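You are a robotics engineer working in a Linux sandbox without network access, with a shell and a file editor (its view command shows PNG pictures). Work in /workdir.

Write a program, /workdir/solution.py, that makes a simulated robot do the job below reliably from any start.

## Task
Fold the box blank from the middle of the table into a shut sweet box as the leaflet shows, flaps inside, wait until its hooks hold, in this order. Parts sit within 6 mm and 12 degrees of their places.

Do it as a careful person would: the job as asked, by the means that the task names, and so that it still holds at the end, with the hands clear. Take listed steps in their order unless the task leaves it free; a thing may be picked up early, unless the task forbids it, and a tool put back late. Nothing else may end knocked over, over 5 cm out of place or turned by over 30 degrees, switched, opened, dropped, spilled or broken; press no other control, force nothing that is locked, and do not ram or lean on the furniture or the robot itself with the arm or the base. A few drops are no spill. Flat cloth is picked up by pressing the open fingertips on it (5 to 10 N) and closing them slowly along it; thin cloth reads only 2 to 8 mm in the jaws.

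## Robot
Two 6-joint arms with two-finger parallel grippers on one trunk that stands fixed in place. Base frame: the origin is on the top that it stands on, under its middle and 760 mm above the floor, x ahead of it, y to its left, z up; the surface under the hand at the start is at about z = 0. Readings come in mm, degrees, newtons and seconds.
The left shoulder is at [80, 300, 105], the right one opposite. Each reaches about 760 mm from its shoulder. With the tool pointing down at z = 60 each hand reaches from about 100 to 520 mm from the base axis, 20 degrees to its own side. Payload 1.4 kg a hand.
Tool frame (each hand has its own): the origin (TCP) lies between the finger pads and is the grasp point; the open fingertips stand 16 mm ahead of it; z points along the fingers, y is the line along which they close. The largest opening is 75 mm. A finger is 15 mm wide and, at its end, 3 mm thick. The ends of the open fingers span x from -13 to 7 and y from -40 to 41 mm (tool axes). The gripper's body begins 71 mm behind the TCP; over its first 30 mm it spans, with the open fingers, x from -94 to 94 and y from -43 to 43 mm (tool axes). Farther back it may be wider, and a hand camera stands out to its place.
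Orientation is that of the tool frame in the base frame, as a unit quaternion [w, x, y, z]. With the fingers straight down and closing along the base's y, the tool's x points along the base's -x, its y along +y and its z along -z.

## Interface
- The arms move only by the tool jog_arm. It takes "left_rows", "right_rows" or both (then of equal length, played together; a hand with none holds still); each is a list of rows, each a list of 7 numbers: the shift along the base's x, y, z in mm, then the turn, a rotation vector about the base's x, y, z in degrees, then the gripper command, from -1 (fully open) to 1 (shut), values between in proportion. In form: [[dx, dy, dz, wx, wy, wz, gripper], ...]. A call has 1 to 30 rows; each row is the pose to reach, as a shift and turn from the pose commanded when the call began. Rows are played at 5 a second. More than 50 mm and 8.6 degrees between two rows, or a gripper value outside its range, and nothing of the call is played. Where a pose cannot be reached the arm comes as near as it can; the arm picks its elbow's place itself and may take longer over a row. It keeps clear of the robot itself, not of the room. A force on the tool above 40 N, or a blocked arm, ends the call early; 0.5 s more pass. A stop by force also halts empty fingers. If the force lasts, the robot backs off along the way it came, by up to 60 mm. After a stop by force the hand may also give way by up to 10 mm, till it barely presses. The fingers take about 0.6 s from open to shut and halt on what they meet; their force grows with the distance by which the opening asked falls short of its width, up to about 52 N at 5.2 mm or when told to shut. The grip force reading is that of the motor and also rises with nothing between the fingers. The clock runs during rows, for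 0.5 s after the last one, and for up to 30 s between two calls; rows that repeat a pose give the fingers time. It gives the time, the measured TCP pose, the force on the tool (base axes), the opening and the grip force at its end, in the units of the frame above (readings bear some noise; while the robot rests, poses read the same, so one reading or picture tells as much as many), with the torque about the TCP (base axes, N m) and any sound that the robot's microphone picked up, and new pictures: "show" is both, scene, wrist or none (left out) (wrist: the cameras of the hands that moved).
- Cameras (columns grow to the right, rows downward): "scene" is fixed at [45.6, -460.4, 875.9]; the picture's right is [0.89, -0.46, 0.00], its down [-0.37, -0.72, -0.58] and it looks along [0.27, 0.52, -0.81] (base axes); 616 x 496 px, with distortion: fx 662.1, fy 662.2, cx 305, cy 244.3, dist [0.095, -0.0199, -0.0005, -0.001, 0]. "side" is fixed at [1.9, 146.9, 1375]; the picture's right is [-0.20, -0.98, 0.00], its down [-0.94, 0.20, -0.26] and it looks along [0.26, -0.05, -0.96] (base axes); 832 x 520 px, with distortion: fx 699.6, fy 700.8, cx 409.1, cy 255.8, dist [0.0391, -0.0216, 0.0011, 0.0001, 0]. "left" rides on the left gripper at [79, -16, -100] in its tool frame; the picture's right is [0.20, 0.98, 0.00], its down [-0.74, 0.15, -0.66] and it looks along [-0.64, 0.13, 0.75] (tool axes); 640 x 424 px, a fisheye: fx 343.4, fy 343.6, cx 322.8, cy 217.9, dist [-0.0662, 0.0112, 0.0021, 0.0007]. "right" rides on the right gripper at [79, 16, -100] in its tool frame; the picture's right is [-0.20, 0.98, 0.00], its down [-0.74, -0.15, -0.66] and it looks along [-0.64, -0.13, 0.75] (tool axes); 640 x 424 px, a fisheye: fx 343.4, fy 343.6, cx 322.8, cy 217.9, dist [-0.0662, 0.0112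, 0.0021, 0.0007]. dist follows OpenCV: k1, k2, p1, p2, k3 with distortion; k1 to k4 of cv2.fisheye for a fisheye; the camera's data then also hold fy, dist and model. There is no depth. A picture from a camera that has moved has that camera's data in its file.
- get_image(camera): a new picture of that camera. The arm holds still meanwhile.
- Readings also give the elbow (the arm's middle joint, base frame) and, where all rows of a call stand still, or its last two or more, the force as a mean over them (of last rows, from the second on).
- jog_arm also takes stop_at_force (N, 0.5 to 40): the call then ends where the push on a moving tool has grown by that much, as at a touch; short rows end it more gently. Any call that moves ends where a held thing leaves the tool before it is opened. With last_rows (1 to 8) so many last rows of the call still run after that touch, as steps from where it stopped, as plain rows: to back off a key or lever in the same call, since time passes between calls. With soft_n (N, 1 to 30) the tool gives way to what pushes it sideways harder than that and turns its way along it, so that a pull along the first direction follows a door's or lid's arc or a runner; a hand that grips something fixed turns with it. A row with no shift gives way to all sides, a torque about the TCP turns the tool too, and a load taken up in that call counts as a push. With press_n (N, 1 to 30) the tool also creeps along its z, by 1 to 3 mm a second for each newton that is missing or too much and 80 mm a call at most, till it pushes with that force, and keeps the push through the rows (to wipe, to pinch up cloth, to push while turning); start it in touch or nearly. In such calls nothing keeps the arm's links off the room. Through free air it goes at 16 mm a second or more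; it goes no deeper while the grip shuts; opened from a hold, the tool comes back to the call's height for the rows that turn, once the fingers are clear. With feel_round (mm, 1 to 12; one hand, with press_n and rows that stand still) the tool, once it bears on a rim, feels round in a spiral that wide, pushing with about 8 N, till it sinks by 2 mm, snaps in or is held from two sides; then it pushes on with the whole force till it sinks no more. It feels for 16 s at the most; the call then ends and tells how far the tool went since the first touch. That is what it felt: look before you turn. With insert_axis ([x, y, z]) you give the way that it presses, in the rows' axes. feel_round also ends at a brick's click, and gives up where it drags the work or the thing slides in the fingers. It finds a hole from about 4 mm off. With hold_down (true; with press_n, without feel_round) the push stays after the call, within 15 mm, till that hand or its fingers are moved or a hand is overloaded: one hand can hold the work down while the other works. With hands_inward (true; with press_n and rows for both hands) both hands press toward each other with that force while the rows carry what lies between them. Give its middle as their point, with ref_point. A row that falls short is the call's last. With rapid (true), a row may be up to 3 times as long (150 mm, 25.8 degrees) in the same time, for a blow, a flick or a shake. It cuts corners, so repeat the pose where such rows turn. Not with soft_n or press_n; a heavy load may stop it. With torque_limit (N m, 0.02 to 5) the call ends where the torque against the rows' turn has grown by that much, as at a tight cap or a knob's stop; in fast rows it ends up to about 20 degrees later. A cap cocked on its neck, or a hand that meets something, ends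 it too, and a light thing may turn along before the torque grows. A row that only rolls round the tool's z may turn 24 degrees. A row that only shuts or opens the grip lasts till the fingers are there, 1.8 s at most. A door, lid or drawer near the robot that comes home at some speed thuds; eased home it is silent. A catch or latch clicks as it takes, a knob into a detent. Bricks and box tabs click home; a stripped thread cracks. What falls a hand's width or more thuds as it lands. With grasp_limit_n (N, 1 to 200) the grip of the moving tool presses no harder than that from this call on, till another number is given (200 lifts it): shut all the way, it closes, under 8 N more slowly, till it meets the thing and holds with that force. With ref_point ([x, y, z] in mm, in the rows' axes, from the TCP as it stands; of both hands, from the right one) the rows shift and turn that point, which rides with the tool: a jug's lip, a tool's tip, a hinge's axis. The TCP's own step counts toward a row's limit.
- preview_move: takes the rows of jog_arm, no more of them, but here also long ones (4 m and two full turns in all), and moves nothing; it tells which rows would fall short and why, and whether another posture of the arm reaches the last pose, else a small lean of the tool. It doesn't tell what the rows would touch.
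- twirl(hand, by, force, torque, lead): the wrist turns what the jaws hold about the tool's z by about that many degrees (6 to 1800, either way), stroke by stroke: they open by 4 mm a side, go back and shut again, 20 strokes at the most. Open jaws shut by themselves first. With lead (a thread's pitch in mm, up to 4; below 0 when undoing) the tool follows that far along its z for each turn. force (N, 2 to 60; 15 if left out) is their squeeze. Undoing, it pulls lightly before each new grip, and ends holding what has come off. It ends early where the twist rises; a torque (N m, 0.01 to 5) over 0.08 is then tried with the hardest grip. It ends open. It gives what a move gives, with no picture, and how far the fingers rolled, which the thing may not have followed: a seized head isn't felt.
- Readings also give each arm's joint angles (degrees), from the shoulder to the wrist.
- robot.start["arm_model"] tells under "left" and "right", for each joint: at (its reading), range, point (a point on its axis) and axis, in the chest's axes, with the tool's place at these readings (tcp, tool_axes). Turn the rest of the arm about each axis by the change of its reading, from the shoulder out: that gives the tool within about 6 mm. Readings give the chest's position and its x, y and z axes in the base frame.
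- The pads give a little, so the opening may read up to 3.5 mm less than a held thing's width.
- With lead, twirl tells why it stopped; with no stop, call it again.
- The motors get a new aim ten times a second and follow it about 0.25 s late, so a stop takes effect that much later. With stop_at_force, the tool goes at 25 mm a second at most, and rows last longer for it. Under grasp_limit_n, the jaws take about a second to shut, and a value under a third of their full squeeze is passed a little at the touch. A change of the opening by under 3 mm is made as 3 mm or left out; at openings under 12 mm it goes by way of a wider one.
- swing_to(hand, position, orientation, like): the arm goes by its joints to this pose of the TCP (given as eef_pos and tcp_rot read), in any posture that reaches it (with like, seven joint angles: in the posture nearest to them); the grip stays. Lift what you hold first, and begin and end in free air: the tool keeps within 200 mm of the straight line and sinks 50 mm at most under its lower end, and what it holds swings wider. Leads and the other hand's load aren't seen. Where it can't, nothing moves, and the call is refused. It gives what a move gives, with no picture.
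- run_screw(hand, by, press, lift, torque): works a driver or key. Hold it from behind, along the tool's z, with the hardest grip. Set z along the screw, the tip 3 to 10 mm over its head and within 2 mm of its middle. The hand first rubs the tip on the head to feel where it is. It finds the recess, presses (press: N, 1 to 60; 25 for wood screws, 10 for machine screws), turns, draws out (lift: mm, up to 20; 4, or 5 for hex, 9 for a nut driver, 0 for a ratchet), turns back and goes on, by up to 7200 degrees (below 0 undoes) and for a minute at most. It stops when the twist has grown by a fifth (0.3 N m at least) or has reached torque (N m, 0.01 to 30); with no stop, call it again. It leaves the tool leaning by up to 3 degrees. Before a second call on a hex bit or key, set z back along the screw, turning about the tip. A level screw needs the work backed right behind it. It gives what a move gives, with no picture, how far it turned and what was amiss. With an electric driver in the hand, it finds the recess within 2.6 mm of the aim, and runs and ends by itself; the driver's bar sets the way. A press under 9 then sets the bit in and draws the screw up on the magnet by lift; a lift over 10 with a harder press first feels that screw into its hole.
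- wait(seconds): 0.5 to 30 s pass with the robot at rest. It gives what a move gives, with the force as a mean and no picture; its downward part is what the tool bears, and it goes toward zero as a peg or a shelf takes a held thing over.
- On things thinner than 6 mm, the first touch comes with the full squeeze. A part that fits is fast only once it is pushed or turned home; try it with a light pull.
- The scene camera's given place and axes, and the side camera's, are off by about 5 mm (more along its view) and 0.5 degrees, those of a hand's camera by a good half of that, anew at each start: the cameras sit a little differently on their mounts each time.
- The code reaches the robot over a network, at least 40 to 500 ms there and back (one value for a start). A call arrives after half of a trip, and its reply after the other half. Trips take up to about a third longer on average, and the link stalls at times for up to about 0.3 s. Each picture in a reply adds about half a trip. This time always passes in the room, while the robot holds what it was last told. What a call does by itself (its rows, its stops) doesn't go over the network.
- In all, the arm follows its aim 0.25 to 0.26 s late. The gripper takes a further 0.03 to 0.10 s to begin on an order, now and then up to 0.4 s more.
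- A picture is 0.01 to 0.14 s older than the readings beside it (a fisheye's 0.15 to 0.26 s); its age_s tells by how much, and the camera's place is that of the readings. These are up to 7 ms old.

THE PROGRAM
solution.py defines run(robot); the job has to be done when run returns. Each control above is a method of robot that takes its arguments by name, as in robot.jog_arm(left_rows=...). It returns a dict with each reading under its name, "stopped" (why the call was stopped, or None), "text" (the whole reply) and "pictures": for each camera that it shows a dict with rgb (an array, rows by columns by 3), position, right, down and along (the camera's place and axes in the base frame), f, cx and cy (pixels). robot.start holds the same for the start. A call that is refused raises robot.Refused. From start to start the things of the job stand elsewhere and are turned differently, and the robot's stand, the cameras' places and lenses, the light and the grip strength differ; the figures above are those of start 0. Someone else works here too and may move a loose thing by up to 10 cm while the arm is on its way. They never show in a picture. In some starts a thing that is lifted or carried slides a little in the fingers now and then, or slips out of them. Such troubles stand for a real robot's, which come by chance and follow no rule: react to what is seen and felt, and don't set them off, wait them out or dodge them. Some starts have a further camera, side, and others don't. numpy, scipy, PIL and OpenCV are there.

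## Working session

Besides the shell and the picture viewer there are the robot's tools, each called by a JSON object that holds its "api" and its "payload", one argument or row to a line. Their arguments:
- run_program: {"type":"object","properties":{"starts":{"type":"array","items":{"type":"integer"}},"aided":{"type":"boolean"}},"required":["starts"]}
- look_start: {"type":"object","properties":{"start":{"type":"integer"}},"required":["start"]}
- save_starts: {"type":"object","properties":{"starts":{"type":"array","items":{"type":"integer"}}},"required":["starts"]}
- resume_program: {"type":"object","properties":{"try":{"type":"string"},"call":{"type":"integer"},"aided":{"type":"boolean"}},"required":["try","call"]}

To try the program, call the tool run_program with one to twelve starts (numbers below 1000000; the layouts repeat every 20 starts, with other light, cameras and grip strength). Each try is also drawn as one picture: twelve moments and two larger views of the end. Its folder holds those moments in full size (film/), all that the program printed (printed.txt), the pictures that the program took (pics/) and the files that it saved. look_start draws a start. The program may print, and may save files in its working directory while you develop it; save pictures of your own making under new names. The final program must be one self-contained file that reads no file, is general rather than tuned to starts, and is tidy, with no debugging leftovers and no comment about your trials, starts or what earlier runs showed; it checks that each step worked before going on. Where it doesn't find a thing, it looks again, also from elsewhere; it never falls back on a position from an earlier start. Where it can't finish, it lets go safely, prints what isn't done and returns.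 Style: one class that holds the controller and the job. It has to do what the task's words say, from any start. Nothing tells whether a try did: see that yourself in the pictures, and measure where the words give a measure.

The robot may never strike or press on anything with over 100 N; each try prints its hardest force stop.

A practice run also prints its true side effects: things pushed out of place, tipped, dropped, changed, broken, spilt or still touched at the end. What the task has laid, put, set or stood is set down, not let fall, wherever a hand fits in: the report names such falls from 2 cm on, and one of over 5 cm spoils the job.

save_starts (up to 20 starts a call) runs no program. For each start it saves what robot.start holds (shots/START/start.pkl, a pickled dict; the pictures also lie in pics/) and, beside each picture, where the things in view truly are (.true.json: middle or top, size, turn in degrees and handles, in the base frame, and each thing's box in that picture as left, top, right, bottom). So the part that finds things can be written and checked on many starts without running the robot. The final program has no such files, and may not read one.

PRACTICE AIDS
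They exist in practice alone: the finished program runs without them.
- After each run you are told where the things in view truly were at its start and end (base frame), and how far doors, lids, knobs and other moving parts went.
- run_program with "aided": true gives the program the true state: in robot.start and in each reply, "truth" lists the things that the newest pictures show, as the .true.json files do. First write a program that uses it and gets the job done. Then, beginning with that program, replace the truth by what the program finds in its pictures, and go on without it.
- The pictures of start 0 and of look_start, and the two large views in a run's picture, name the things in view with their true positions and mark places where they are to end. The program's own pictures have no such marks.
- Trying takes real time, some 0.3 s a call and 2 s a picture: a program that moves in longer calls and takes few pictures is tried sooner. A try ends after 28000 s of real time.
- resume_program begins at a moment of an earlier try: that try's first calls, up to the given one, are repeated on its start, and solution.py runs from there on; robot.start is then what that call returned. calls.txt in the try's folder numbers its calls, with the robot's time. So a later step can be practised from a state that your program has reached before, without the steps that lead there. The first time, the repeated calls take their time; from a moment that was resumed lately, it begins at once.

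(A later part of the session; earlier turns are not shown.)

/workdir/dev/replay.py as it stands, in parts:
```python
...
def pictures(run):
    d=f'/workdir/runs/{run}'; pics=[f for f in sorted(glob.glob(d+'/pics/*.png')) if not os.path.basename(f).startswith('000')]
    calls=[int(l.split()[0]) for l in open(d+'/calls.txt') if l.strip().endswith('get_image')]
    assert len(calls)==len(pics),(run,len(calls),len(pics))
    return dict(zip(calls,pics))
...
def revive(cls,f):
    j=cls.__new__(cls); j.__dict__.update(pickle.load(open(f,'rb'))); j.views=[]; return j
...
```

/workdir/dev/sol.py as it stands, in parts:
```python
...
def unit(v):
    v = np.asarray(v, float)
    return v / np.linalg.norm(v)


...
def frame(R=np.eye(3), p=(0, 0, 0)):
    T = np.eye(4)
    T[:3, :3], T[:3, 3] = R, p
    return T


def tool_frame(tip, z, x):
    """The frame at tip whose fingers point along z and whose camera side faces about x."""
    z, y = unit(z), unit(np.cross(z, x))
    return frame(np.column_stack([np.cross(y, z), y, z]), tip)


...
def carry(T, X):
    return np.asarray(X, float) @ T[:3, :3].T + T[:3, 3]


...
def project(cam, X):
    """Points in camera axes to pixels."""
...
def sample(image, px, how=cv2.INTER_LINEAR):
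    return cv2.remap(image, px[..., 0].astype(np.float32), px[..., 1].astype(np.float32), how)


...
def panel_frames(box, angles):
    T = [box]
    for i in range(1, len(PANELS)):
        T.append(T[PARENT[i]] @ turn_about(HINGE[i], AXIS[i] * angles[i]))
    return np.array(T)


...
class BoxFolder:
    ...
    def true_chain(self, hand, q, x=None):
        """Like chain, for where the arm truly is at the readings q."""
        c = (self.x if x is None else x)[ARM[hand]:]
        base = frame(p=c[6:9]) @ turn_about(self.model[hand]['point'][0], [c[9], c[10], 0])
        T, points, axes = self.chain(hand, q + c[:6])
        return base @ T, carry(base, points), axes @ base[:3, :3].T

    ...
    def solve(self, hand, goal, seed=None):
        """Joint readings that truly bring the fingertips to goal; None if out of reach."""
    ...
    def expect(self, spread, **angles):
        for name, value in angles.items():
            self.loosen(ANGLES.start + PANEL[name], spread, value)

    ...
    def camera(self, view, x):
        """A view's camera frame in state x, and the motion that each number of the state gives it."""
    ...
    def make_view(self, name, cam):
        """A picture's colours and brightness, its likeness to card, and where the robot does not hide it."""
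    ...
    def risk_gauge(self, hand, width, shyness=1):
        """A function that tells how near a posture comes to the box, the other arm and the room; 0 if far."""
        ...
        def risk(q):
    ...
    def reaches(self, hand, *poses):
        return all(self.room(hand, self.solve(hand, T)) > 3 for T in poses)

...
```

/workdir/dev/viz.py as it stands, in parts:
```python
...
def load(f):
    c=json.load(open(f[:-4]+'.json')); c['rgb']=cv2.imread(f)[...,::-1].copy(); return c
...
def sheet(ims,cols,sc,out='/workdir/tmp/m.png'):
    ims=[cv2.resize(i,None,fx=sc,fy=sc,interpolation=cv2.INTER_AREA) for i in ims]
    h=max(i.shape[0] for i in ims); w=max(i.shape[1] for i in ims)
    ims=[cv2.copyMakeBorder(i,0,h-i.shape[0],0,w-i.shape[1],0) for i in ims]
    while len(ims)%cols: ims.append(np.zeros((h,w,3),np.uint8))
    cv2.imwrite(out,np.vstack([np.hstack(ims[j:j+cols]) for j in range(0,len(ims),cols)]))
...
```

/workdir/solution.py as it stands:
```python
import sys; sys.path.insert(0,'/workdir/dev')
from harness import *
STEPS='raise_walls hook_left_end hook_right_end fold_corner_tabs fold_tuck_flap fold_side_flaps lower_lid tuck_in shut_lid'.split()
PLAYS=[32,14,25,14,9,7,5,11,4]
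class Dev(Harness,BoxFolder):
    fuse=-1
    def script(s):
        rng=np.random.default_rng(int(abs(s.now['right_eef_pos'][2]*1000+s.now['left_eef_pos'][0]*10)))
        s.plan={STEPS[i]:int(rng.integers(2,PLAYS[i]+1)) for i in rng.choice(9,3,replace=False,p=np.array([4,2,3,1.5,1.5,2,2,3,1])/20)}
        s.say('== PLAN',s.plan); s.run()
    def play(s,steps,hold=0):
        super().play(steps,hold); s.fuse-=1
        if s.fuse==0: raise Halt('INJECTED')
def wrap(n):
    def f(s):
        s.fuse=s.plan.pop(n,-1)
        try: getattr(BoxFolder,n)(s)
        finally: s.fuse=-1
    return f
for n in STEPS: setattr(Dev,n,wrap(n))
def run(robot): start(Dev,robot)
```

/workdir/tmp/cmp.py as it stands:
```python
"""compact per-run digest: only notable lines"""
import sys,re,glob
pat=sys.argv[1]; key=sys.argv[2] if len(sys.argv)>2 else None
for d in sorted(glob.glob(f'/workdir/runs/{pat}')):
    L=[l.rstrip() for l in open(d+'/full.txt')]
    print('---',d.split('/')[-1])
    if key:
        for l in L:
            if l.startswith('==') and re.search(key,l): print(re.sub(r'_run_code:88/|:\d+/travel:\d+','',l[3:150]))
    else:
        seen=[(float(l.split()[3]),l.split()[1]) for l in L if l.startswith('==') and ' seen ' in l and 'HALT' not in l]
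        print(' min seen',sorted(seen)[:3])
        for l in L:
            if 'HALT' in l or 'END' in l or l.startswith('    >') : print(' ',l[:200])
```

{"api": "run_program", "payload": {
  "starts": [402,403,407,408,411,416],
  "aided": true
}}

```text
start 402: the program ran to its end; ended at 592 s after 293 calls; force stops 0; side effects: none; picture: runs/045_start402/film.png
truly, at the start (base frame, mm): box blank middle [340.0, -10.0, 1.0], turned -81.0 degrees; far lid corner tab middle [409.0, 224.0, 14.0], turned to 16.0 degrees (shut 90.0, open 0.0); far front hook tab middle [476.0, 342.0, 26.0], turned to 20.0 degrees (shut 90.0, open 0.0); far front hook tab middle [405.0, 400.0, 12.0], turned to -0.0 degrees (shut 90.0, open 0.0); front wall middle [392.0, 408.0, 20.0], turned to 13.0 degrees (shut 90.0, open 0.0); near lid corner tab middle [384.0, 395.0, 2.0], turned to 0.0 degrees (shut 90.0, open 0.0); near lid corner tab middle [393.0, 399.0, 3.0], turned to 0.0 degrees (shut 90.0, open 0.0); mobile phone middle [361.0, -378.0, 5.0], turned -93.0 degrees; near lid corner tab middle [350.0, 392.0, 1.0], turned to 0.0 degrees (shut 90.0, open 0.0); near lid corner tab middle [387.0, 410.0, 4.0], turned to 0.0 degrees (shut 90.0, open 0.0); tuck flap middle [306.0, 210.0, 9.0], turned to 34.0 degrees (shut 90.0, open 0.0); far lid side flap middle [417.0, 161.0, 11.0], turned to 33.9 degrees (shut 90.0, open 0.0); far end wall middle [528.0, 396.0, 25.0], turned to 22.0 degrees (shut 90.0, open 0.0); front wall middle [372.0, 462.0, 14.0], turned to -0.0 degrees (shut 90.0, open 0.0); box blank middle [442.0, 468.0, 16.0], turned -130.0 degrees; lid middle [316.0, 145.0, 1.0], turned to 1.0 degrees (shut 90.0, open 0.0)
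truly, at the end (base frame, mm): box blank middle [283.0, -25.0, 1.0], turned -174.0 degrees; far front hook tab middle [476.0, 342.0, 26.0], turned to 20.0 degrees (shut 90.0, open 0.0); front wall middle [392.0, 408.0, 20.0], turned to 13.0 degrees (shut 90.0, open 0.0); mobile phone middle [361.0, -378.0, 5.0], turned -93.0 degrees; far front hook tab middle [405.0, 400.0, 12.0], turned to -0.0 degrees (shut 90.0, open 0.0); near lid corner tab middle [393.0, 399.0, 3.0], turned to 0.0 degrees (shut 90.0, open 0.0); near lid corner tab middle [384.0, 395.0, 2.0], turned to 0.0 degrees (shut 90.0, open 0.0); near lid corner tab middle [387.0, 410.0, 4.0], turned to 0.0 degrees (shut 90.0, open 0.0); near lid corner tab middle [350.0, 392.0, 1.0], turned to 0.0 degrees (shut 90.0, open 0.0); far end wall middle [528.0, 396.0, 25.0], turned to 22.0 degrees (shut 90.0, open 0.0); front wall middle [372.0, 462.0, 14.0], turned to -0.0 degrees (shut 90.0, open 0.0); box blank middle [442.0, 468.0, 16.0], turned -130.0 degrees; near front hook tab middle [314.0, 478.0, 30.0], turned to 36.0 degrees (shut 90.0, open 0.0); front wall middle [333.0, 481.0, 12.0], turned to -0.1 degrees (shut 90.0, open 0.0); tuck flap middle [332.0, 483.0, 3.0], turned to 0.0 degrees (shut 90.0, open 0.0); tuck flap middle [321.0, 478.0, 2.0], turned to 0.0 degrees (shut 90.0, open 0.0)
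truly, parts that move: far lid corner tab turns from 90 (shut) to 0 (open) degrees: 16 at the start, 14.7 to 117.3 on the way, 89 at the end; far front hook tab turns from 90 (shut) to 0 (open) degrees: 20 at the start, 20 to 20 on the way, 20 at the end; far front hook tab turns from 90 (shut) to 0 (open) degrees: -0 at the start, -0 to -0 on the way, -0 at the end; front wall turns from 90 (shut) to 0 (open) degrees: 13 at the start, 13 to 13 on the way, 13 at the end; near lid corner tab turns from 90 (shut) to 0 (open) degrees: 0 at the start, 0 to 0 on the way, 0 at the end; near lid corner tab turns from 90 (shut) to 0 (open) degrees: 0 at the start, 0 to 0 on the way, 0 at the end; near lid corner tab turns from 90 (shut) to 0 (open) degrees: 0 at the start, 0 to 0 on the way, 0 at the end; near lid corner tab turns from 90 (shut) to 0 (open) degrees: 0 at the start, 0 to 0 on the way, 0 at the end
Could not raise the walls: INJECTED.
Could not tuck the lid in: INJECTED.
The box is folded and shut.

start 403: the program ran to its end; ended at 641 s after 327 calls; force stops 0; side effects: none; picture: runs/045_start403/film.png
truly, at the start (base frame, mm): box blank middle [290.0, -10.0, 1.0], turned -81.0 degrees; far front hook tab middle [426.0, 342.0, 26.0], turned to 20.0 degrees (shut 90.0, open 0.0); far lid corner tab middle [359.0, 224.0, 14.0], turned to 16.0 degrees (shut 90.0, open 0.0); far end wall middle [478.0, 396.0, 25.0], turned to 22.0 degrees (shut 90.0, open 0.0); front wall middle [342.0, 408.0, 20.0], turned to 13.0 degrees (shut 90.0, open 0.0); near lid corner tab middle [343.0, 399.0, 3.0], turned to 0.0 degrees (shut 90.0, open 0.0); near lid corner tab middle [334.0, 395.0, 2.0], turned to 0.0 degrees (shut 90.0, open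 0.0); near lid corner tab middle [337.0, 410.0, 4.0], turned to 0.0 degrees (shut 90.0, open 0.0); mobile phone middle [311.0, -378.0, 5.0], turned -93.0 degrees; far lid side flap middle [367.0, 161.0, 11.0], turned to 33.9 degrees (shut 90.0, open 0.0); near lid corner tab middle [300.0, 392.0, 1.0], turned to 0.0 degrees (shut 90.0, open 0.0); box blank middle [392.0, 468.0, 16.0], turned -130.0 degrees; tuck flap middle [256.0, 210.0, 9.0], turned to 34.0 degrees (shut 90.0, open 0.0); near lid side flap middle [603.0, -261.0, 139.0], turned to 88.7 degrees (shut 90.0, open 0.0); front wall middle [322.0, 462.0, 14.0], turned to -0.0 degrees (shut 90.0, open 0.0); far back hook tab middle [523.0, 458.0, 23.0], turned to 22.0 degrees (shut 90.0, open 0.0)
truly, at the end (base frame, mm): box blank middle [286.0, -19.0, 1.0], turned -178.0 degrees; far front hook tab middle [426.0, 342.0, 26.0], turned to 20.0 degrees (shut 90.0, open 0.0); far end wall middle [478.0, 396.0, 25.0], turned to 22.0 degrees (shut 90.0, open 0.0); front wall middle [342.0, 408.0, 20.0], turned to 13.0 degrees (shut 90.0, open 0.0); near lid corner tab middle [334.0, 395.0, 2.0], turned to 0.0 degrees (shut 90.0, open 0.0); mobile phone middle [311.0, -378.0, 5.0], turned -93.0 degrees; phone side key middle [326.0, -417.0, 5.0], slid to -0.0 (shut 0.0, open 1.0); box blank middle [392.0, 468.0, 16.0], turned -130.0 degrees; near lid corner tab middle [300.0, 392.0, 1.0], turned to 0.0 degrees (shut 90.0, open 0.0); front wall middle [322.0, 462.0, 14.0], turned to -0.0 degrees (shut 90.0, open 0.0); far back hook tab middle [523.0, 458.0, 23.0], turned to 22.0 degrees (shut 90.0, open 0.0); near lid side flap middle [603.0, -261.0, 139.0], turned to 88.7 degrees (shut 90.0, open 0.0);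 near lid side flap middle [599.0, -431.0, 138.0], turned to 88.7 degrees (shut 90.0, open 0.0); box blank middle [377.0, 519.0, 15.0], turned -134.0 degrees; near front hook tab middle [264.0, 478.0, 30.0], turned to 36.0 degrees (shut 90.0, open 0.0); front wall middle [283.0, 481.0, 12.0], turned to -0.1 degrees (shut 90.0, open 0.0)
truly, parts that move: far front hook tab turns from 90 (shut) to 0 (open) degrees: 20 at the start, 1 to 90.5 on the way, 20 at the end; far lid corner tab turns from 90 (shut) to 0 (open) degrees: 16 at the start, 15 to 116.1 on the way, 89 at the end; far end wall turns from 90 (shut) to 0 (open) degrees: 22 at the start, 22 to 91.1 on the way, 22 at the end; front wall turns from 90 (shut) to 0 (open) degrees: 13 at the start, 13 to 13 on the way, 13 at the end; near lid corner tab turns from 90 (shut) to 0 (open) degrees: 0 at the start, 0 to 0 on the way, 0 at the end; near lid corner tab turns from 90 (shut) to 0 (open) degrees: 0 at the start, 0 to 0 on the way, 0 at the end; near lid corner tab turns from 90 (shut) to 0 (open) degrees: 0 at the start, 0 to 0 on the way, 0 at the end; far lid side flap turns from 90 (shut) to 0 (open) degrees: 33.9 at the start, 18.6 to 93.8 on the way, 88.6 at the end
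Could not hook the right end: INJECTED.
Could not fold the corner tabs: INJECTED.
Could not tuck the lid in: INJECTED.
The box is folded and shut.

start 407: the program ran to its end; ended at 769 s after 383 calls; force stops 0; side effects: none; picture: runs/045_start407/film.png
truly, at the start (base frame, mm): box blank middle [290.0, -10.0, 1.0], turned -81.0 degrees; far front hook tab middle [426.0, 342.0, 26.0], turned to 20.0 degrees (shut 90.0, open 0.0); far lid corner tab middle [359.0, 224.0, 14.0], turned to 16.0 degrees (shut 90.0, open 0.0); far front hook tab middle [355.0, 400.0, 12.0], turned to -0.0 degrees (shut 90.0, open 0.0); far end wall middle [478.0, 396.0, 25.0], turned to 22.0 degrees (shut 90.0, open 0.0); front wall middle [342.0, 408.0, 20.0], turned to 13.0 degrees (shut 90.0, open 0.0); near lid corner tab middle [343.0, 399.0, 3.0], turned to 0.0 degrees (shut 90.0, open 0.0); mobile phone middle [311.0, -378.0, 5.0], turned -93.0 degrees; near lid corner tab middle [334.0, 395.0, 2.0], turned to 0.0 degrees (shut 90.0, open 0.0); near lid corner tab middle [337.0, 410.0, 4.0], turned to 0.0 degrees (shut 90.0, open 0.0); far lid side flap middle [367.0, 161.0, 11.0], turned to 33.9 degrees (shut 90.0, open 0.0); near lid corner tab middle [300.0, 392.0, 1.0], turned to 0.0 degrees (shut 90.0, open 0.0); box blank middle [392.0, 468.0, 16.0], turned -130.0 degrees; tuck flap middle [256.0, 210.0, 9.0], turned to 34.0 degrees (shut 90.0, open 0.0); near lid side flap middle [603.0, -261.0, 139.0], turned to 88.7 degrees (shut 90.0, open 0.0); front wall middle [322.0, 462.0, 14.0], turned to -0.0 degrees (shut 90.0, open 0.0)
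truly, at the end (base frame, mm): box blank middle [271.0, -15.0, 1.0], turned -178.0 degrees; far front hook tab middle [426.0, 342.0, 26.0], turned to 20.0 degrees (shut 90.0, open 0.0); far front hook tab middle [355.0, 400.0, 12.0], turned to -0.0 degrees (shut 90.0, open 0.0); front wall middle [342.0, 408.0, 20.0], turned to 13.0 degrees (shut 90.0, open 0.0); far end wall middle [478.0, 396.0, 25.0], turned to 22.0 degrees (shut 90.0, open 0.0); near lid corner tab middle [343.0, 399.0, 3.0], turned to 0.0 degrees (shut 90.0, open 0.0); near lid corner tab middle [334.0, 395.0, 2.0], turned to 0.0 degrees (shut 90.0, open 0.0); near lid corner tab middle [337.0, 410.0, 4.0], turned to 0.0 degrees (shut 90.0, open 0.0); mobile phone middle [311.0, -378.0, 5.0], turned -93.0 degrees; near lid corner tab middle [300.0, 392.0, 1.0], turned to 0.0 degrees (shut 90.0, open 0.0); phone side key middle [326.0, -417.0, 5.0], slid to -0.0 (shut 0.0, open 1.0); box blank middle [392.0, 468.0, 16.0], turned -130.0 degrees; front wall middle [322.0, 462.0, 14.0], turned to -0.0 degrees (shut 90.0, open 0.0); near lid side flap middle [603.0, -261.0, 139.0], turned to 88.7 degrees (shut 90.0, open 0.0); far back hook tab middle [523.0, 458.0, 23.0], turned to 22.0 degrees (shut 90.0, open 0.0); near lid side flap middle [599.0, -431.0, 138.0], turned to 88.7 degrees (shut 90.0, open 0.0)
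truly, parts that move: far front hook tab turns from 90 (shut) to 0 (open) degrees: 20 at the start, 20 to 20 on the way, 20 at the end; far lid corner tab turns from 90 (shut) to 0 (open) degrees: 16 at the start, 15 to 116.2 on the way, 89 at the end; far front hook tab turns from 90 (shut) to 0 (open) degrees: -0 at the start, -0 to -0 on the way, -0 at the end; far end wall turns from 90 (shut) to 0 (open) degrees: 22 at the start, 22 to 90.4 on the way, 22 at the end; front wall turns from 90 (shut) to 0 (open) degrees: 13 at the start, 13 to 13 on the way, 13 at the end; near lid corner tab turns from 90 (shut) to 0 (open) degrees: 0 at the start, 0 to 0 on the way, 0 at the end; near lid corner tab turns from 90 (shut) to 0 (open) degrees: 0 at the start, 0 to 0 on the way, 0 at the end; near lid corner tab turns from 90 (shut) to 0 (open) degrees: 0 at the start, 0 to 0 on the way, 0 at the end
Could not hook the right end: INJECTED.
Could not fold the corner tabs: INJECTED.
Could not fold the corner tabs: the right hand cannot reach [ 314. -134.  230.].
Could not fold the corner tabs: the box is not seen where it should be.
Could not fold the side flaps: INJECTED.
The box is folded and shut.

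start 408: the program ran to its end; ended at 772 s after 334 calls; force stops 0; side effects: none; picture: runs/045_start408/film.png
truly, at the start (base frame, mm): box blank middle [290.0, -110.0, 1.0], turned -81.0 degrees; far front hook tab middle [426.0, 242.0, 26.0], turned to 20.0 degrees (shut 90.0, open 0.0); front wall middle [342.0, 308.0, 20.0], turned to 13.0 degrees (shut 90.0, open 0.0); far end wall middle [478.0, 296.0, 25.0], turned to 22.0 degrees (shut 90.0, open 0.0); box blank middle [392.0, 368.0, 16.0], turned -130.0 degrees; near lid corner tab middle [343.0, 299.0, 3.0], turned to 0.0 degrees (shut 90.0, open 0.0); near lid corner tab middle [334.0, 295.0, 2.0], turned to 0.0 degrees (shut 90.0, open 0.0); front wall middle [322.0, 362.0, 14.0], turned to -0.0 degrees (shut 90.0, open 0.0); near lid corner tab middle [300.0, 292.0, 1.0], turned to 0.0 degrees (shut 90.0, open 0.0); box blank middle [377.0, 419.0, 15.0], turned -134.0 degrees; far back hook tab middle [523.0, 358.0, 23.0], turned to 22.0 degrees (shut 90.0, open 0.0); far front hook tab middle [406.0, -159.0, 20.0], turned to 10.0 degrees (shut 90.0, open 0.0); back wall middle [443.0, 428.0, 17.0], turned to -0.7 degrees (shut 90.0, open 0.0); far lid side flap middle [558.0, -211.0, 137.0], turned to 88.7 degrees (shut 90.0, open 0.0); front wall middle [283.0, 381.0, 12.0], turned to -0.1 degrees (shut 90.0, open 0.0); near front hook tab middle [264.0, 378.0, 30.0], turned to 36.0 degrees (shut 90.0, open 0.0)
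truly, at the end (base frame, mm): box blank middle [280.0, -10.0, 1.0], turned 178.0 degrees; box blank middle [392.0, 368.0, 16.0], turned -130.0 degrees; front wall middle [342.0, 308.0, 20.0], turned to 13.0 degrees (shut 90.0, open 0.0); far front hook tab middle [355.0, 300.0, 12.0], turned to -0.0 degrees (shut 90.0, open 0.0); far end wall middle [478.0, 296.0, 25.0], turned to 22.0 degrees (shut 90.0, open 0.0); far front hook tab middle [426.0, 242.0, 26.0], turned to 20.0 degrees (shut 90.0, open 0.0); near lid corner tab middle [337.0, 310.0, 4.0], turned to 0.0 degrees (shut 90.0, open 0.0); front wall middle [322.0, 362.0, 14.0], turned to -0.0 degrees (shut 90.0, open 0.0); near lid corner tab middle [343.0, 299.0, 3.0], turned to 0.0 degrees (shut 90.0, open 0.0); box blank middle [377.0, 419.0, 15.0], turned -134.0 degrees; near lid corner tab middle [334.0, 295.0, 2.0], turned to 0.0 degrees (shut 90.0, open 0.0); back wall middle [443.0, 428.0, 17.0], turned to -0.7 degrees (shut 90.0, open 0.0); far back hook tab middle [523.0, 358.0, 23.0], turned to 22.0 degrees (shut 90.0, open 0.0); box blank middle [344.0, 432.0, 14.0], turned -140.0 degrees; near lid corner tab middle [300.0, 292.0, 1.0], turned to 0.0 degrees (shut 90.0, open 0.0); near end wall middle [308.0, 438.0, 29.0], turned to 32.0 degrees (shut 90.0, open 0.0)
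truly, parts that move: far front hook tab turns from 90 (shut) to 0 (open) degrees: 20 at the start, 20 to 20 on the way, 20 at the end; front wall turns from 90 (shut) to 0 (open) degrees: 13 at the start, 13 to 13 on the way, 13 at the end; far end wall turns from 90 (shut) to 0 (open) degrees: 22 at the start, 22 to 90.4 on the way, 22 at the end; near lid corner tab turns from 90 (shut) to 0 (open) degrees: 0 at the start, 0 to 0 on the way, 0 at the end; near lid corner tab turns from 90 (shut) to 0 (open) degrees: 0 at the start, 0 to 0 on the way, 0 at the end; front wall turns from 90 (shut) to 0 (open) degrees: -0 at the start, -0 to -0 on the way, -0 at the end; near lid corner tab turns from 90 (shut) to 0 (open) degrees: 0 at the start, 0 to 0 on the way, 0 at the end; far back hook tab turns from 90 (shut) to 0 (open) degrees: 22 at the start, 0.4 to 90.6 on the way, 22 at the end
Could not raise the walls: INJECTED.
Could not fold the tuck flap: INJECTED.
Could not tuck the lid in: INJECTED.
The box is folded and shut.

start 411: the program ran to its end; ended at 771 s after 379 calls; force stops 0; side effects: none; picture: runs/045_start411/film.png
truly, at the start (base frame, mm): box blank middle [290.0, -10.0, 1.0], turned -81.0 degrees; far front hook tab middle [426.0, 342.0, 26.0], turned to 20.0 degrees (shut 90.0, open 0.0); far lid corner tab middle [359.0, 224.0, 14.0], turned to 16.0 degrees (shut 90.0, open 0.0); far end wall middle [478.0, 396.0, 25.0], turned to 22.0 degrees (shut 90.0, open 0.0); front wall middle [342.0, 408.0, 20.0], turned to 13.0 degrees (shut 90.0, open 0.0); near lid corner tab middle [343.0, 399.0, 3.0], turned to 0.0 degrees (shut 90.0, open 0.0); mobile phone middle [311.0, -378.0, 5.0], turned -93.0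 degrees; near lid corner tab middle [334.0, 395.0, 2.0], turned to 0.0 degrees (shut 90.0, open 0.0); near lid corner tab middle [337.0, 410.0, 4.0], turned to 0.0 degrees (shut 90.0, open 0.0); far lid side flap middle [367.0, 161.0, 11.0], turned to 33.9 degrees (shut 90.0, open 0.0); near lid corner tab middle [300.0, 392.0, 1.0], turned to 0.0 degrees (shut 90.0, open 0.0); box blank middle [392.0, 468.0, 16.0], turned -130.0 degrees; tuck flap middle [256.0, 210.0, 9.0], turned to 34.0 degrees (shut 90.0, open 0.0); near lid side flap middle [603.0, -261.0, 139.0], turned to 88.7 degrees (shut 90.0, open 0.0); front wall middle [322.0, 462.0, 14.0], turned to -0.0 degrees (shut 90.0, open 0.0); far back hook tab middle [523.0, 458.0, 23.0], turned to 22.0 degrees (shut 90.0, open 0.0)
truly, at the end (base frame, mm): box blank middle [267.0, -10.0, 1.0], turned -179.0 degrees; far front hook tab middle [426.0, 342.0, 26.0], turned to 20.0 degrees (shut 90.0, open 0.0); front wall middle [342.0, 408.0, 20.0], turned to 13.0 degrees (shut 90.0, open 0.0); far end wall middle [478.0, 396.0, 25.0], turned to 22.0 degrees (shut 90.0, open 0.0); near lid corner tab middle [343.0, 399.0, 3.0], turned to 0.0 degrees (shut 90.0, open 0.0); near lid corner tab middle [334.0, 395.0, 2.0], turned to 0.0 degrees (shut 90.0, open 0.0); mobile phone middle [311.0, -378.0, 5.0], turned -93.0 degrees; near lid corner tab middle [300.0, 392.0, 1.0], turned to 0.0 degrees (shut 90.0, open 0.0); box blank middle [392.0, 468.0, 16.0], turned -130.0 degrees; front wall middle [322.0, 462.0, 14.0], turned to -0.0 degrees (shut 90.0, open 0.0); far back hook tab middle [523.0, 458.0, 23.0], turned to 22.0 degrees (shut 90.0, open 0.0); near lid side flap middle [603.0, -261.0, 139.0],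 turned to 88.7 degrees (shut 90.0, open 0.0); near front hook tab middle [264.0, 478.0, 30.0], turned to 36.0 degrees (shut 90.0, open 0.0); front wall middle [283.0, 481.0, 12.0], turned to -0.1 degrees (shut 90.0, open 0.0); box blank middle [377.0, 519.0, 15.0], turned -134.0 degrees; near lid side flap middle [599.0, -431.0, 138.0], turned to 88.7 degrees (shut 90.0, open 0.0)
truly, parts that move: far front hook tab turns from 90 (shut) to 0 (open) degrees: 20 at the start, 0.8 to 90.5 on the way, 20 at the end; far lid corner tab turns from 90 (shut) to 0 (open) degrees: 16 at the start, 14.5 to 117.1 on the way, 89 at the end; far end wall turns from 90 (shut) to 0 (open) degrees: 22 at the start, 22 to 90.3 on the way, 22 at the end; front wall turns from 90 (shut) to 0 (open) degrees: 13 at the start, 13 to 13 on the way, 13 at the end; near lid corner tab turns from 90 (shut) to 0 (open) degrees: 0 at the start, 0 to 0 on the way, 0 at the end; near lid corner tab turns from 90 (shut) to 0 (open) degrees: 0 at the start, 0 to 0 on the way, 0 at the end; near lid corner tab turns from 90 (shut) to 0 (open) degrees: 0 at the start, 0 to 0 on the way, 0 at the end; far lid side flap turns from 90 (shut) to 0 (open) degrees: 33.9 at the start, 19.4 to 97.8 on the way, 88.6 at the end
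Could not raise the walls: INJECTED.
Could not fold the corner tabs: INJECTED.
Could not fold the tuck flap: INJECTED.
The box is folded and shut.

start 416: the program ran to its end; ended at 698 s after 362 calls; force stops 0; side effects: none; picture: runs/045_start416/film.png
truly, at the start (base frame, mm): box blank middle [340.0, -10.0, 1.0], turned -81.0 degrees; far lid corner tab middle [409.0, 224.0, 14.0], turned to 16.0 degrees (shut 90.0, open 0.0); far front hook tab middle [476.0, 342.0, 26.0], turned to 20.0 degrees (shut 90.0, open 0.0); mobile phone middle [361.0, -378.0, 5.0], turned -93.0 degrees; front wall middle [392.0, 408.0, 20.0], turned to 13.0 degrees (shut 90.0, open 0.0); far front hook tab middle [405.0, 400.0, 12.0], turned to -0.0 degrees (shut 90.0, open 0.0); near lid corner tab middle [384.0, 395.0, 2.0], turned to 0.0 degrees (shut 90.0, open 0.0); near lid corner tab middle [393.0, 399.0, 3.0], turned to 0.0 degrees (shut 90.0, open 0.0); near lid corner tab middle [350.0, 392.0, 1.0], turned to 0.0 degrees (shut 90.0, open 0.0); near lid corner tab middle [387.0, 410.0, 4.0], turned to 0.0 degrees (shut 90.0, open 0.0); tuck flap middle [306.0, 210.0, 9.0], turned to 34.0 degrees (shut 90.0, open 0.0); far lid side flap middle [417.0, 161.0, 11.0], turned to 33.9 degrees (shut 90.0, open 0.0); far end wall middle [528.0, 396.0, 25.0], turned to 22.0 degrees (shut 90.0, open 0.0); front wall middle [372.0, 462.0, 14.0], turned to -0.0 degrees (shut 90.0, open 0.0); box blank middle [442.0, 468.0, 16.0], turned -130.0 degrees; lid middle [316.0, 145.0, 1.0], turned to 1.0 degrees (shut 90.0, open 0.0)
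truly, at the end (base frame, mm): box blank middle [268.0, -15.0, 1.0], turned -179.0 degrees; far front hook tab middle [476.0, 342.0, 26.0], turned to 20.0 degrees (shut 90.0, open 0.0); front wall middle [392.0, 408.0, 20.0], turned to 13.0 degrees (shut 90.0, open 0.0); far front hook tab middle [405.0, 400.0, 12.0], turned to -0.0 degrees (shut 90.0, open 0.0); mobile phone middle [361.0, -378.0, 5.0], turned -93.0 degrees; near lid corner tab middle [384.0, 395.0, 2.0], turned to 0.0 degrees (shut 90.0, open 0.0); near lid corner tab middle [393.0, 399.0, 3.0], turned to 0.0 degrees (shut 90.0, open 0.0); near lid corner tab middle [387.0, 410.0, 4.0], turned to 0.0 degrees (shut 90.0, open 0.0); near lid corner tab middle [350.0, 392.0, 1.0], turned to 0.0 degrees (shut 90.0, open 0.0); front wall middle [372.0, 462.0, 14.0], turned to -0.0 degrees (shut 90.0, open 0.0); far end wall middle [528.0, 396.0, 25.0], turned to 22.0 degrees (shut 90.0, open 0.0); box blank middle [442.0, 468.0, 16.0], turned -130.0 degrees; near front hook tab middle [314.0, 478.0, 30.0], turned to 36.0 degrees (shut 90.0, open 0.0); front wall middle [333.0, 481.0, 12.0], turned to -0.1 degrees (shut 90.0, open 0.0); tuck flap middle [332.0, 483.0, 3.0], turned to 0.0 degrees (shut 90.0, open 0.0); tuck flap middle [321.0, 478.0, 2.0], turned to 0.0 degrees (shut 90.0, open 0.0)
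truly, parts that move: far lid corner tab turns from 90 (shut) to 0 (open) degrees: 16 at the start, 13.8 to 116.3 on the way, 89 at the end; far front hook tab turns from 90 (shut) to 0 (open) degrees: 20 at the start, 20 to 20 on the way, 20 at the end; front wall turns from 90 (shut) to 0 (open) degrees: 13 at the start, 13 to 13 on the way, 13 at the end; far front hook tab turns from 90 (shut) to 0 (open) degrees: -0 at the start, -0 to -0 on the way, -0 at the end; near lid corner tab turns from 90 (shut) to 0 (open) degrees: 0 at the start, 0 to 0 on the way, 0 at the end; near lid corner tab turns from 90 (shut) to 0 (open) degrees: 0 at the start, 0 to 0 on the way, 0 at the end; near lid corner tab turns from 90 (shut) to 0 (open) degrees: 0 at the start, 0 to 0 on the way, 0 at the end; near lid corner tab turns from 90 (shut) to 0 (open) degrees: 0 at the start, 0 to 0 on the way, 0 at the end
Could not hook the left end: INJECTED.
Could not hook the right end: INJECTED.
Could not fold the side flaps: INJECTED.
The box is folded and shut.
```

```bash
cd /workdir; cp dev/sol_v6.py solution.py; python tmp/cmp.py '045*' | grep -v "heard" | cut -c1-150;  grep -n -E "^== #.*(corner|HALT|FOUND|withdraw)" runs/045_start407/full.txt | sed -n 5,60p | cut -c1-150
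```

```text
--- 045_start402
 min seen [(0.65, '#154'), (0.65, '#232'), (0.68, '#212')]
  == #63 HALT step 0: INJECTED
  == #242 HALT step 7: INJECTED
  == END cornerR=89 tuck=86 sideR=89 lid=92 cornerL=89 sideL=89 bhookL=88 back=90 bhookR=89 endL=90 front=89 fhookR=89 fhookL=89 endR=90
--- 045_start403
 min seen [(0.65, '#117'), (0.66, '#160'), (0.67, '#272')]
  == #135 HALT step 2: INJECTED
  == #207 HALT step 3: INJECTED
  == #290 HALT step 7: INJECTED
  == END cornerR=89 sideR=89 tuck=85 cornerL=89 sideL=89 lid=93 bhookL=88 back=90 bhookR=89 endL=90 fhookL=89 front=89 fhookR=89 endR=90
--- 045_start407
 min seen [(0.34, '#241'), (0.68, '#307'), (0.68, '#380')]
  == #130 HALT step 2: INJECTED
  == #193 HALT step 3: INJECTED
  == #212 HALT step 3: the right hand cannot reach [ 314. -134.  230.]
  == #241 HALT step 3: the box is not seen where it should be
  == #324 HALT step 5: INJECTED
      > left hand out of reach, approached as far as the arm can: row 6 (row 6: the arm would meet the robot's body; short by 9.0 mm and 0.0 degrees)
      > right hand out of reach, approached as far as the arm can: row 5 (row 5: the arm would meet the robot's body; short by 11.0 mm and 0.0 degrees
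  == END cornerR=89 sideR=89 tuck=86 cornerL=89 sideL=89 lid=92 bhookL=88 back=90 endL=90 bhookR=89 fhookL=89 front=89 fhookR=89 endR=90
--- 045_start408
 min seen [(0.67, '#281'), (0.7, '#198'), (0.71, '#178')]
  == #65 HALT step 0: INJECTED
  == #237 HALT step 4: INJECTED
  == #297 HALT step 7: INJECTED
  == END fhookR=20 cornerL=89 tuck=85 sideL=89 lid=93 bhookL=88 front=89 back=90 cornerR=89 sideR=89 endR=90 fhookL=89 endL=90 bhookR=89
--- 045_start411
 min seen [(0.7, '#340'), (0.71, '#170'), (0.71, '#187')]
  == #74 HALT step 0: INJECTED
  == #232 HALT step 3: INJECTED
  == #274 HALT step 4: INJECTED
  == END cornerR=89 sideR=89 tuck=85 cornerL=89 sideL=89 lid=93 bhookL=88 back=90 endL=90 bhookR=89 fhookL=89 front=89 fhookR=89 endR=90
--- 045_start416
 min seen [(0.57, '#293'), (0.62, '#301'), (0.63, '#205')]
  == #98 HALT step 1: INJECTED
  == #180 HALT step 2: INJECTED
  == #269 HALT step 5: INJECTED
  == END cornerR=89 tuck=86 sideR=89 lid=92 cornerL=89 sideL=89 bhookL=88 back=90 endL=90 bhookR=89 front=89 fhookR=89 fhookL=89 endR=90
207:== #132 t=258 withdraw:819/let_go:808 272 -8 1 y-93 t0 
209:== #133 t=259 withdraw:158/withdraw:818 272 -8 1 y-93 t0 
211:== #134 t=262 withdraw:819/let_go:808 272 -8 1 y-93 t0 
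227:== #150 FOUND done=2 [-93.7 277.1 -10.6]
249:== #164 t=332 hook:1016/travel:734 276 -8 1 y-93 t0 cornerL=40
293:== #190   seen 0.71 fold_corner_tabs:1101/take:789 
294:== #191 t=387 fold_corner_tabs:1101/take:790 276 -10 1 y-93 t0 
296:== #192 t=389 fold_corner_tabs:1101/take:791 277 -11 1 y-93 t0 cornerR=20
299:== #193 t=393 fold_corner_tabs:1102/swing:799 278 -14 1 y-92 t0 cornerR=116
301:== #193 HALT step 3: INJECTED
302:== #194 t=394 withdraw:158/withdraw:818 278 -14 1 y-92 t0 
304:== #195 t=396 withdraw:158/withdraw:818 278 -13 1 y-92 t0 cornerR=98 tuck=24
311:== #202 t=410 overlook:836/travel:734 278 -13 1 y-92 t0 cornerR=63
320:== #211   seen 0.82 find:894/recognise:879 cornerR=36(63) tuck=7(24)
321:== #211 FOUND done=3 [-92.7 281.7 -15.9]
324:== #212 HALT step 3: the right hand cannot reach [ 314. -134.  230.]
325:== #213 t=434 withdraw:158/withdraw:818 278 -13 1 y-92 t0 
327:== #214 t=436 withdraw:158/withdraw:818 278 -13 1 y-92 t0 
342:== #230   seen 0.82 find:894/recognise:879 cornerR=45(63) tuck=13(24)
343:== #230 FOUND done=3 [-92.7 280.7 -16.1]
349:== #234   seen 0.76 fold_corner_tabs:1101/take:789 
350:== #235 t=476 fold_corner_tabs:1101/take:790 278 -13 1 y-92 t0 
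352:== #236 t=477 fold_corner_tabs:1101/take:791 271 -23 1 y-86 t0 cornerR=67
355:== #237 t=480 fold_corner_tabs:1102/swing:799 264 -18 8 y-92 t6 cornerR=116 tuck=29
358:== #238 t=483 fold_corner_tabs:1103/swing:799 270 -26 2 y-86 t0 cornerR=66 tuck=23
360:== #239 t=485 fold_corner_tabs:1104/let_go:808 270 -25 1 y-86 t0 cornerR=64
363:== #241   seen 0.34 f:17/fold_corner_tabs:1107 cornerR=58(64)
364:== #241 HALT step 3: the box is not seen where it should be
365:== #242 t=488 withdraw:158/withdraw:818 270 -25 1 y-86 t0 
367:== #243 t=490 withdraw:158/withdraw:818 270 -25 1 y-86 t0 
383:== #259 FOUND done=3 [-86.7 272.7 -27.2]
419:== #285   seen 0.79 fold_corner_tabs:1101/take:789 
420:== #286 t=568 fold_corner_tabs:1101/take:790 269 -15 1 y-89 t0 
422:== #287 t=569 fold_corner_tabs:1101/take:791 269 -13 1 y-90 t0 
425:== #288 t=572 fold_corner_tabs:1102/swing:799 270 -16 1 y-89 t0 cornerR=115
428:== #289 t=574 fold_corner_tabs:1103/swing:799 268 -13 2 y-90 t1 cornerR=59
430:== #290 t=577 fold_corner_tabs:1104/let_go:808 268 -13 1 y-90 t0 lid=-4
433:== #292   seen 0.80 f:17/fold_corner_tabs:1107 
439:== #296   seen 0.88 fold_corner_tabs:1101/take:789 
440:== #297 t=587 fold_corner_tabs:1101/take:790 268 -13 1 y-90 t0 
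442:== #298 t=588 fold_corner_tabs:1101/take:791 266 -14 1 y-91 t0 
445:== #299 t=592 fold_corner_tabs:1102/swing:799 268 -11 1 y-90 t0 cornerL=115
448:== #300 t=594 fold_corner_tabs:1103/swing:799 268 -14 1 y-90 t0 cornerL=60
450:== #301 t=597 fold_corner_tabs:1104/let_go:808 268 -14 1 y-90 t0 
453:== #303   seen 0.82 f:17/fold_corner_tabs:1107 
465:== #310 t=613 fold_tuck_flap:1116/swing:799 269 -12 2 y-90 t1 tuck=92 cornerL=57 sideL=20
482:== #322 t=638 f:17/fold_side_flaps:1139 273 -14 1 y-89 t0 sideL=92 sideR=107 cornerR=108 cornerL=92
484:== #323 t=642 f:17/fold_side_flaps:1142 272 -15 1 y-88 t0 sideR=99 cornerR=104 lid=36
487:== #324 t=644 f:17/fold_side_flaps:1144 271 -14 1 y-88 t0 cornerR=88 sideR=88 sideL=88 cornerL=88
489:== #324 HALT step 5: INJECTED
490:== #325 t=646 withdraw:158/withdraw:818 271 -14 1 y-88 t0 
493:== #326 t=648 withdraw:819/let_go:808 271 -14 1 y-88 t0 
495:== #327 t=649 withdraw:158/withdraw:818 271 -14 1 y-88 t0 
498:== #328 t=651 withdraw:819/let_go:808 271 -14 1 y-88 t0 
514:== #344 FOUND done=6 [-89.  271.5 -15.6]
```

```bash
cd /workdir; grep -E "^#(211|230|234|259|285) look" runs/045_start407/full.txt | cut -c1-330;  grep -B2 -A2 "out of reach" runs/045_start407/full.txt | cut -c1-200; python - <<'E'
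import sys; sys.path.insert(0,'/workdir/dev')
from replay import *
sheet([cv2.imread(f) for f in sorted(glob.glob('runs/045_start407/ov/211_*')+glob.glob('runs/045_start407/ov/234_*')+glob.glob('runs/045_start407/ov/285_*'))],3,.8)
E
```

```text
#211 look ('left', 'right', 'left', 'right') share 0.82 pose [ -0.1  -0.1 -92.7 281.7 -15.9   1.3] true [278.0, -13.0, 1.0] front=90(90) back=90(90) lid=-4(-5) tuck=7(24)? endR=91(90) fhookR=90(89) bhookR=90(89) sideR=18(17) cornerR=36(63) endL=89(90) fhookL=90(89) bhookL=90(88) sideL=25(25) cornerL=39(39)? 5.4s
#230 look ('left', 'right', 'left', 'right') share 0.82 pose [ -0.1  -0.1 -92.7 280.7 -16.1   1.2] true [278.0, -13.0, 1.0] front=90(90) back=90(90) lid=-5(-5) tuck=13(24) endR=91(90) fhookR=90(89) bhookR=90(89) sideR=18(17) cornerR=45(63) endL=89(90) fhookL=90(89) bhookL=90(88) sideL=25(25) cornerL=40(39)? 4.4s
#234 look ('right',) share 0.76 pose [ -0.1  -0.1 -92.7 280.8 -16.    1.2] true [278.0, -13.0, 1.0] front=90 back=90 lid=-5(-5) tuck=20(24) endR=91(90) fhookR=90 bhookR=90 sideR=18(17) cornerR=62(63) endL=89 fhookL=90 bhookL=90 sideL=24 cornerL=46? 0.5s
#259 look ('left', 'right', 'left', 'right') share 0.84 pose [ -0.1  -0.1 -86.7 272.7 -27.2   1.2] true [270.0, -25.0, 1.0] front=90(90) back=90(90) lid=-5(-5) tuck=21(23) endR=91(90) fhookR=90(89) bhookR=90(89) sideR=16(17) cornerR=59(64) endL=89(90) fhookL=90(89) bhookL=90(89) sideL=25(25) cornerL=38(39) 5.4s
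#285 look ('right',) share 0.79 pose [ -0.1   0.  -90.  271.4 -16.4   1.3] true [269.0, -15.0, 1.0] front=90 back=90 lid=-5(-5) tuck=23(22) endR=91(90) fhookR=90 bhookR=90 sideR=16(17) cornerR=64(64) endL=89 fhookL=89 bhookL=89 sideL=24 cornerL=37 0.5s
== #325 t=646 withdraw:158/withdraw:818 271 -14 1 y-88 t0 
      | l at [-146.2   -1.6   97.7] err [-0.3  1.7 -0.4] [-0.1 -0.2  0.4] F [-0.4  0.3 -1.4] w 28.5
    > left hand out of reach, approached as far as the arm can: row 6 (row 6: the arm would meet the robot's body; short by 9.0 mm and 0.0 degrees)
== #326 t=648 withdraw:819/let_go:808 271 -14 1 y-88 t0 
      | l at [-166.2  -27.5  114. ] err [0. 0. 0.] [0. 0. 0.] F [-0.5  2.8 -0.2] w 28.5
== #327 t=649 withdraw:158/withdraw:818 271 -14 1 y-88 t0 
      | r at [144.9  -4.4  98.9] err [-0.7 -1.1  0.4] [-0.1 -0.1 -0. ] F [-1.   0.1  1.1] w 27.9
    > right hand out of reach, approached as far as the arm can: row 5 (row 5: the arm would meet the robot's body; short by 11.0 mm and 0.0 degrees)
== #328 t=651 withdraw:819/let_go:808 271 -14 1 y-88 t0 
      | r at [155.5 -17.9 106.8] err [0. 0. 0.] [0. 0. 0.] F [0.1 0.4 1.5] w 27.9
```

View /workdir/tmp/m.png

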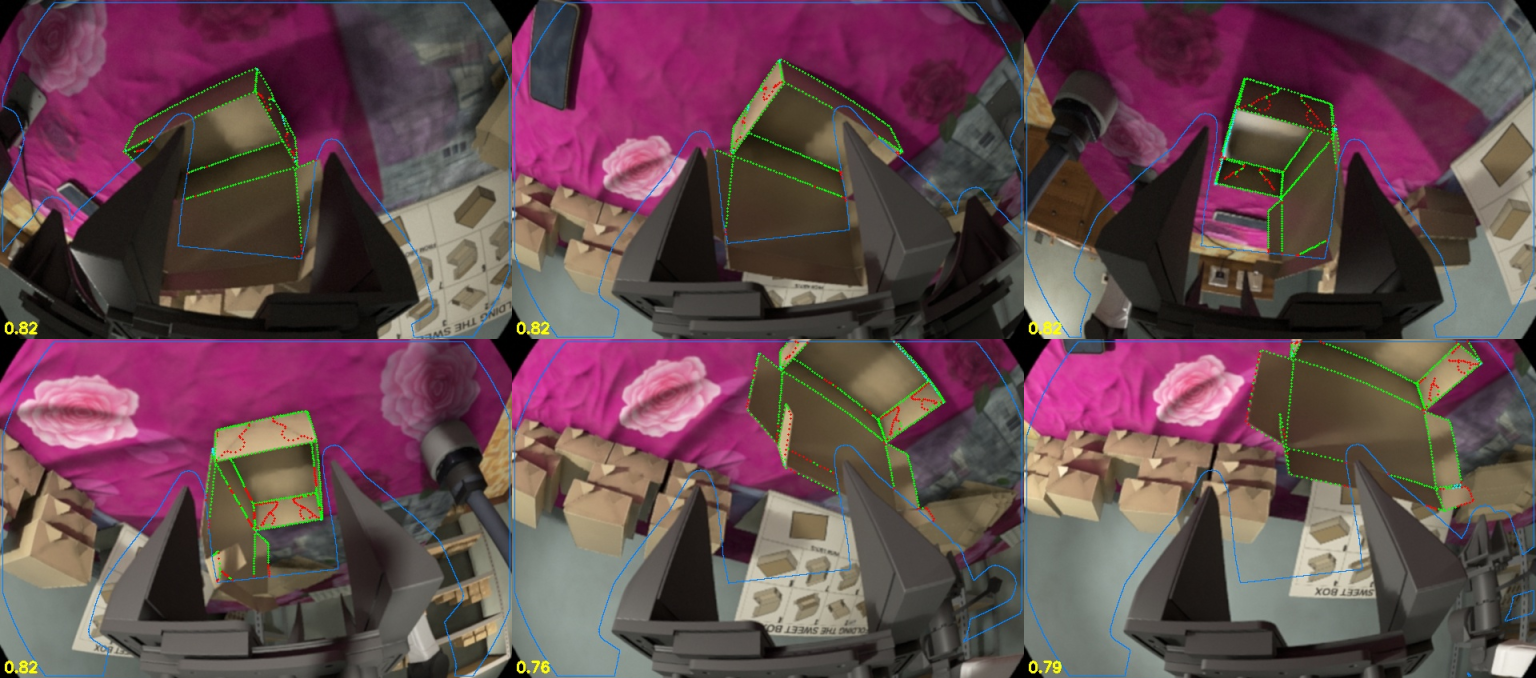

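```bash
cd /workdir; cat > tmp/ovl.py <<'E'
import sys; sys.path.insert(0,'/workdir/dev')
from replay import *
run='045_start407'; pics=pictures(run); cams={h:load(pics[n]) for h,n in zip(HANDS,(210,211))}
j0=revive(BoxFolder,f'runs/{run}/st/211.pkl'); V={h:j0.make_view(h,cams[h]) for h in HANDS}
def test(zf,aim,leans,dists,lid,tuck,dy=60):
    out=[]
    for heading,hand in itertools.product((40,85),HANDS):
        j=revive(BoxFolder,f'runs/{run}/st/211.pkl'); j.x[2:5]=HOME; j.expect(1,lid=lid,tuck=tuck,cornerL=55,cornerR=55,sideL=22 if lid<10 else 88,sideR=22 if lid<10 else 88)
        j.aim[OTHER[hand]]=j.solve(OTHER[hand],tool_frame([400, -330 * SIDE[OTHER[hand]], 135], [0.15, 0, -1], [-1, 0, 0]))
        middle=carry(j.level,[0,0,zf(lid)])-[0,dy*SIDE[hand],0]; risk=j.risk_gauge(hand,OPEN)
        for less,lean,distance in itertools.product((0,25,50),leans,dists):
            R=rot([0,0,SIDE[hand]*(heading-less)]); T=tool_frame([0,0,0],R@[sin(lean),0,-cos(lean)],R@[-cos(lean),0,-sin(lean)])
            T=frame(p=middle-carry(T,[79,0,-116]+distance*unit(aim)))@T
            if j.reaches(hand,T) and risk(j.solve(hand,T))<8: break
        else: out.append('none'); continue
        v=dict(V[hand]); q=j.solve(hand,T); C=T@inv(j.true_chain(hand,v['q'])[0])@j.camera(v,j.x)[0]
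        F=inv(C)@panel_frames(j.box,j.x[ANGLES]); fr=[]
        for grp in (('tuck','cornerL','cornerR'),('lid',),('front','endL','endR')):
            X=np.vstack([carry(F[PANEL[n]],GRID[PANEL[n]]) for n in grp]); fr.append(sample(v['free'],project(v['cam'],X)[:,None],0).mean())
        out.append(f'{heading-less}/{lean}/{distance}:'+','.join(f'{100*f:.0f}' for f in fr))
    return ' '.join(out)
for name,a in dict(now=(lambda l:60,[-.55,0,.83],(8,20,35),(300,275)),
                   hi=(lambda l:55+55*cos(l),[-.55,0,.83],(8,20,35),(300,275)),
                   aim=(lambda l:55+45*cos(l),[-.45,0,.89],(20,30,40),(300,275)),
                   aim2=(lambda l:55+45*cos(l),[-.45,0,.89],(30,40,50),(320,290)),
                   aim3=(lambda l:55+45*cos(l),[-.42,0,.91],(40,30,50),(320,290))).items():
    for lid,tuck in ((-5,28),(58,46),(90,86)): print(name,lid,test(*a,lid,tuck))
E
python tmp/ovl.py
```

```text
now -5 40/8/275:16,97,76 40/8/275:9,95,73 85/20/300:41,100,99 85/8/275:11,100,73
now 58 40/8/275:52,95,76 40/8/275:44,92,73 85/20/300:61,100,99 85/8/275:52,100,73
now 90 40/8/275:98,95,76 40/8/275:92,91,73 85/20/300:100,100,99 85/8/275:48,100,73
hi -5 40/20/275:77,98,86 40/20/275:76,97,85 85/35/300:100,100,100 85/35/275:100,100,100
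hi 58 40/20/300:61,98,82 40/20/300:56,95,81 85/20/275:64,100,98 85/20/275:61,100,90
hi 90 40/8/275:96,94,75 40/8/275:89,91,71 85/8/275:52,100,80 85/8/275:45,100,71
aim -5 40/20/275:76,98,95 40/20/275:76,97,92 85/30/275:99,100,100 85/30/275:99,100,100
aim 58 40/20/300:92,98,88 40/20/300:89,95,87 85/20/275:67,100,99 85/20/275:64,100,95
aim 90 40/20/300:100,97,85 40/20/300:100,94,84 85/20/300:100,100,100 85/20/300:100,100,95
aim2 -5 40/30/320:78,100,100 40/30/320:77,98,98 85/30/290:100,100,100 60/30/320:100,100,99
aim2 58 40/30/320:88,100,96 40/30/320:85,98,94 85/30/290:69,100,100 85/30/290:67,100,100
aim2 90 40/30/320:100,98,89 40/30/320:100,95,86 85/30/320:100,100,100 85/30/320:100,100,100
aim3 -5 40/40/320:78,100,100 40/40/320:77,100,99 85/40/290:100,100,100 60/40/320:100,100,100
aim3 58 40/40/320:97,100,100 40/30/320:96,98,97 85/40/290:74,100,100 85/40/290:70,100,100
aim3 90 40/30/320:100,98,93 40/30/320:100,97,91 85/40/320:100,100,100 85/40/290:100,100,100
```

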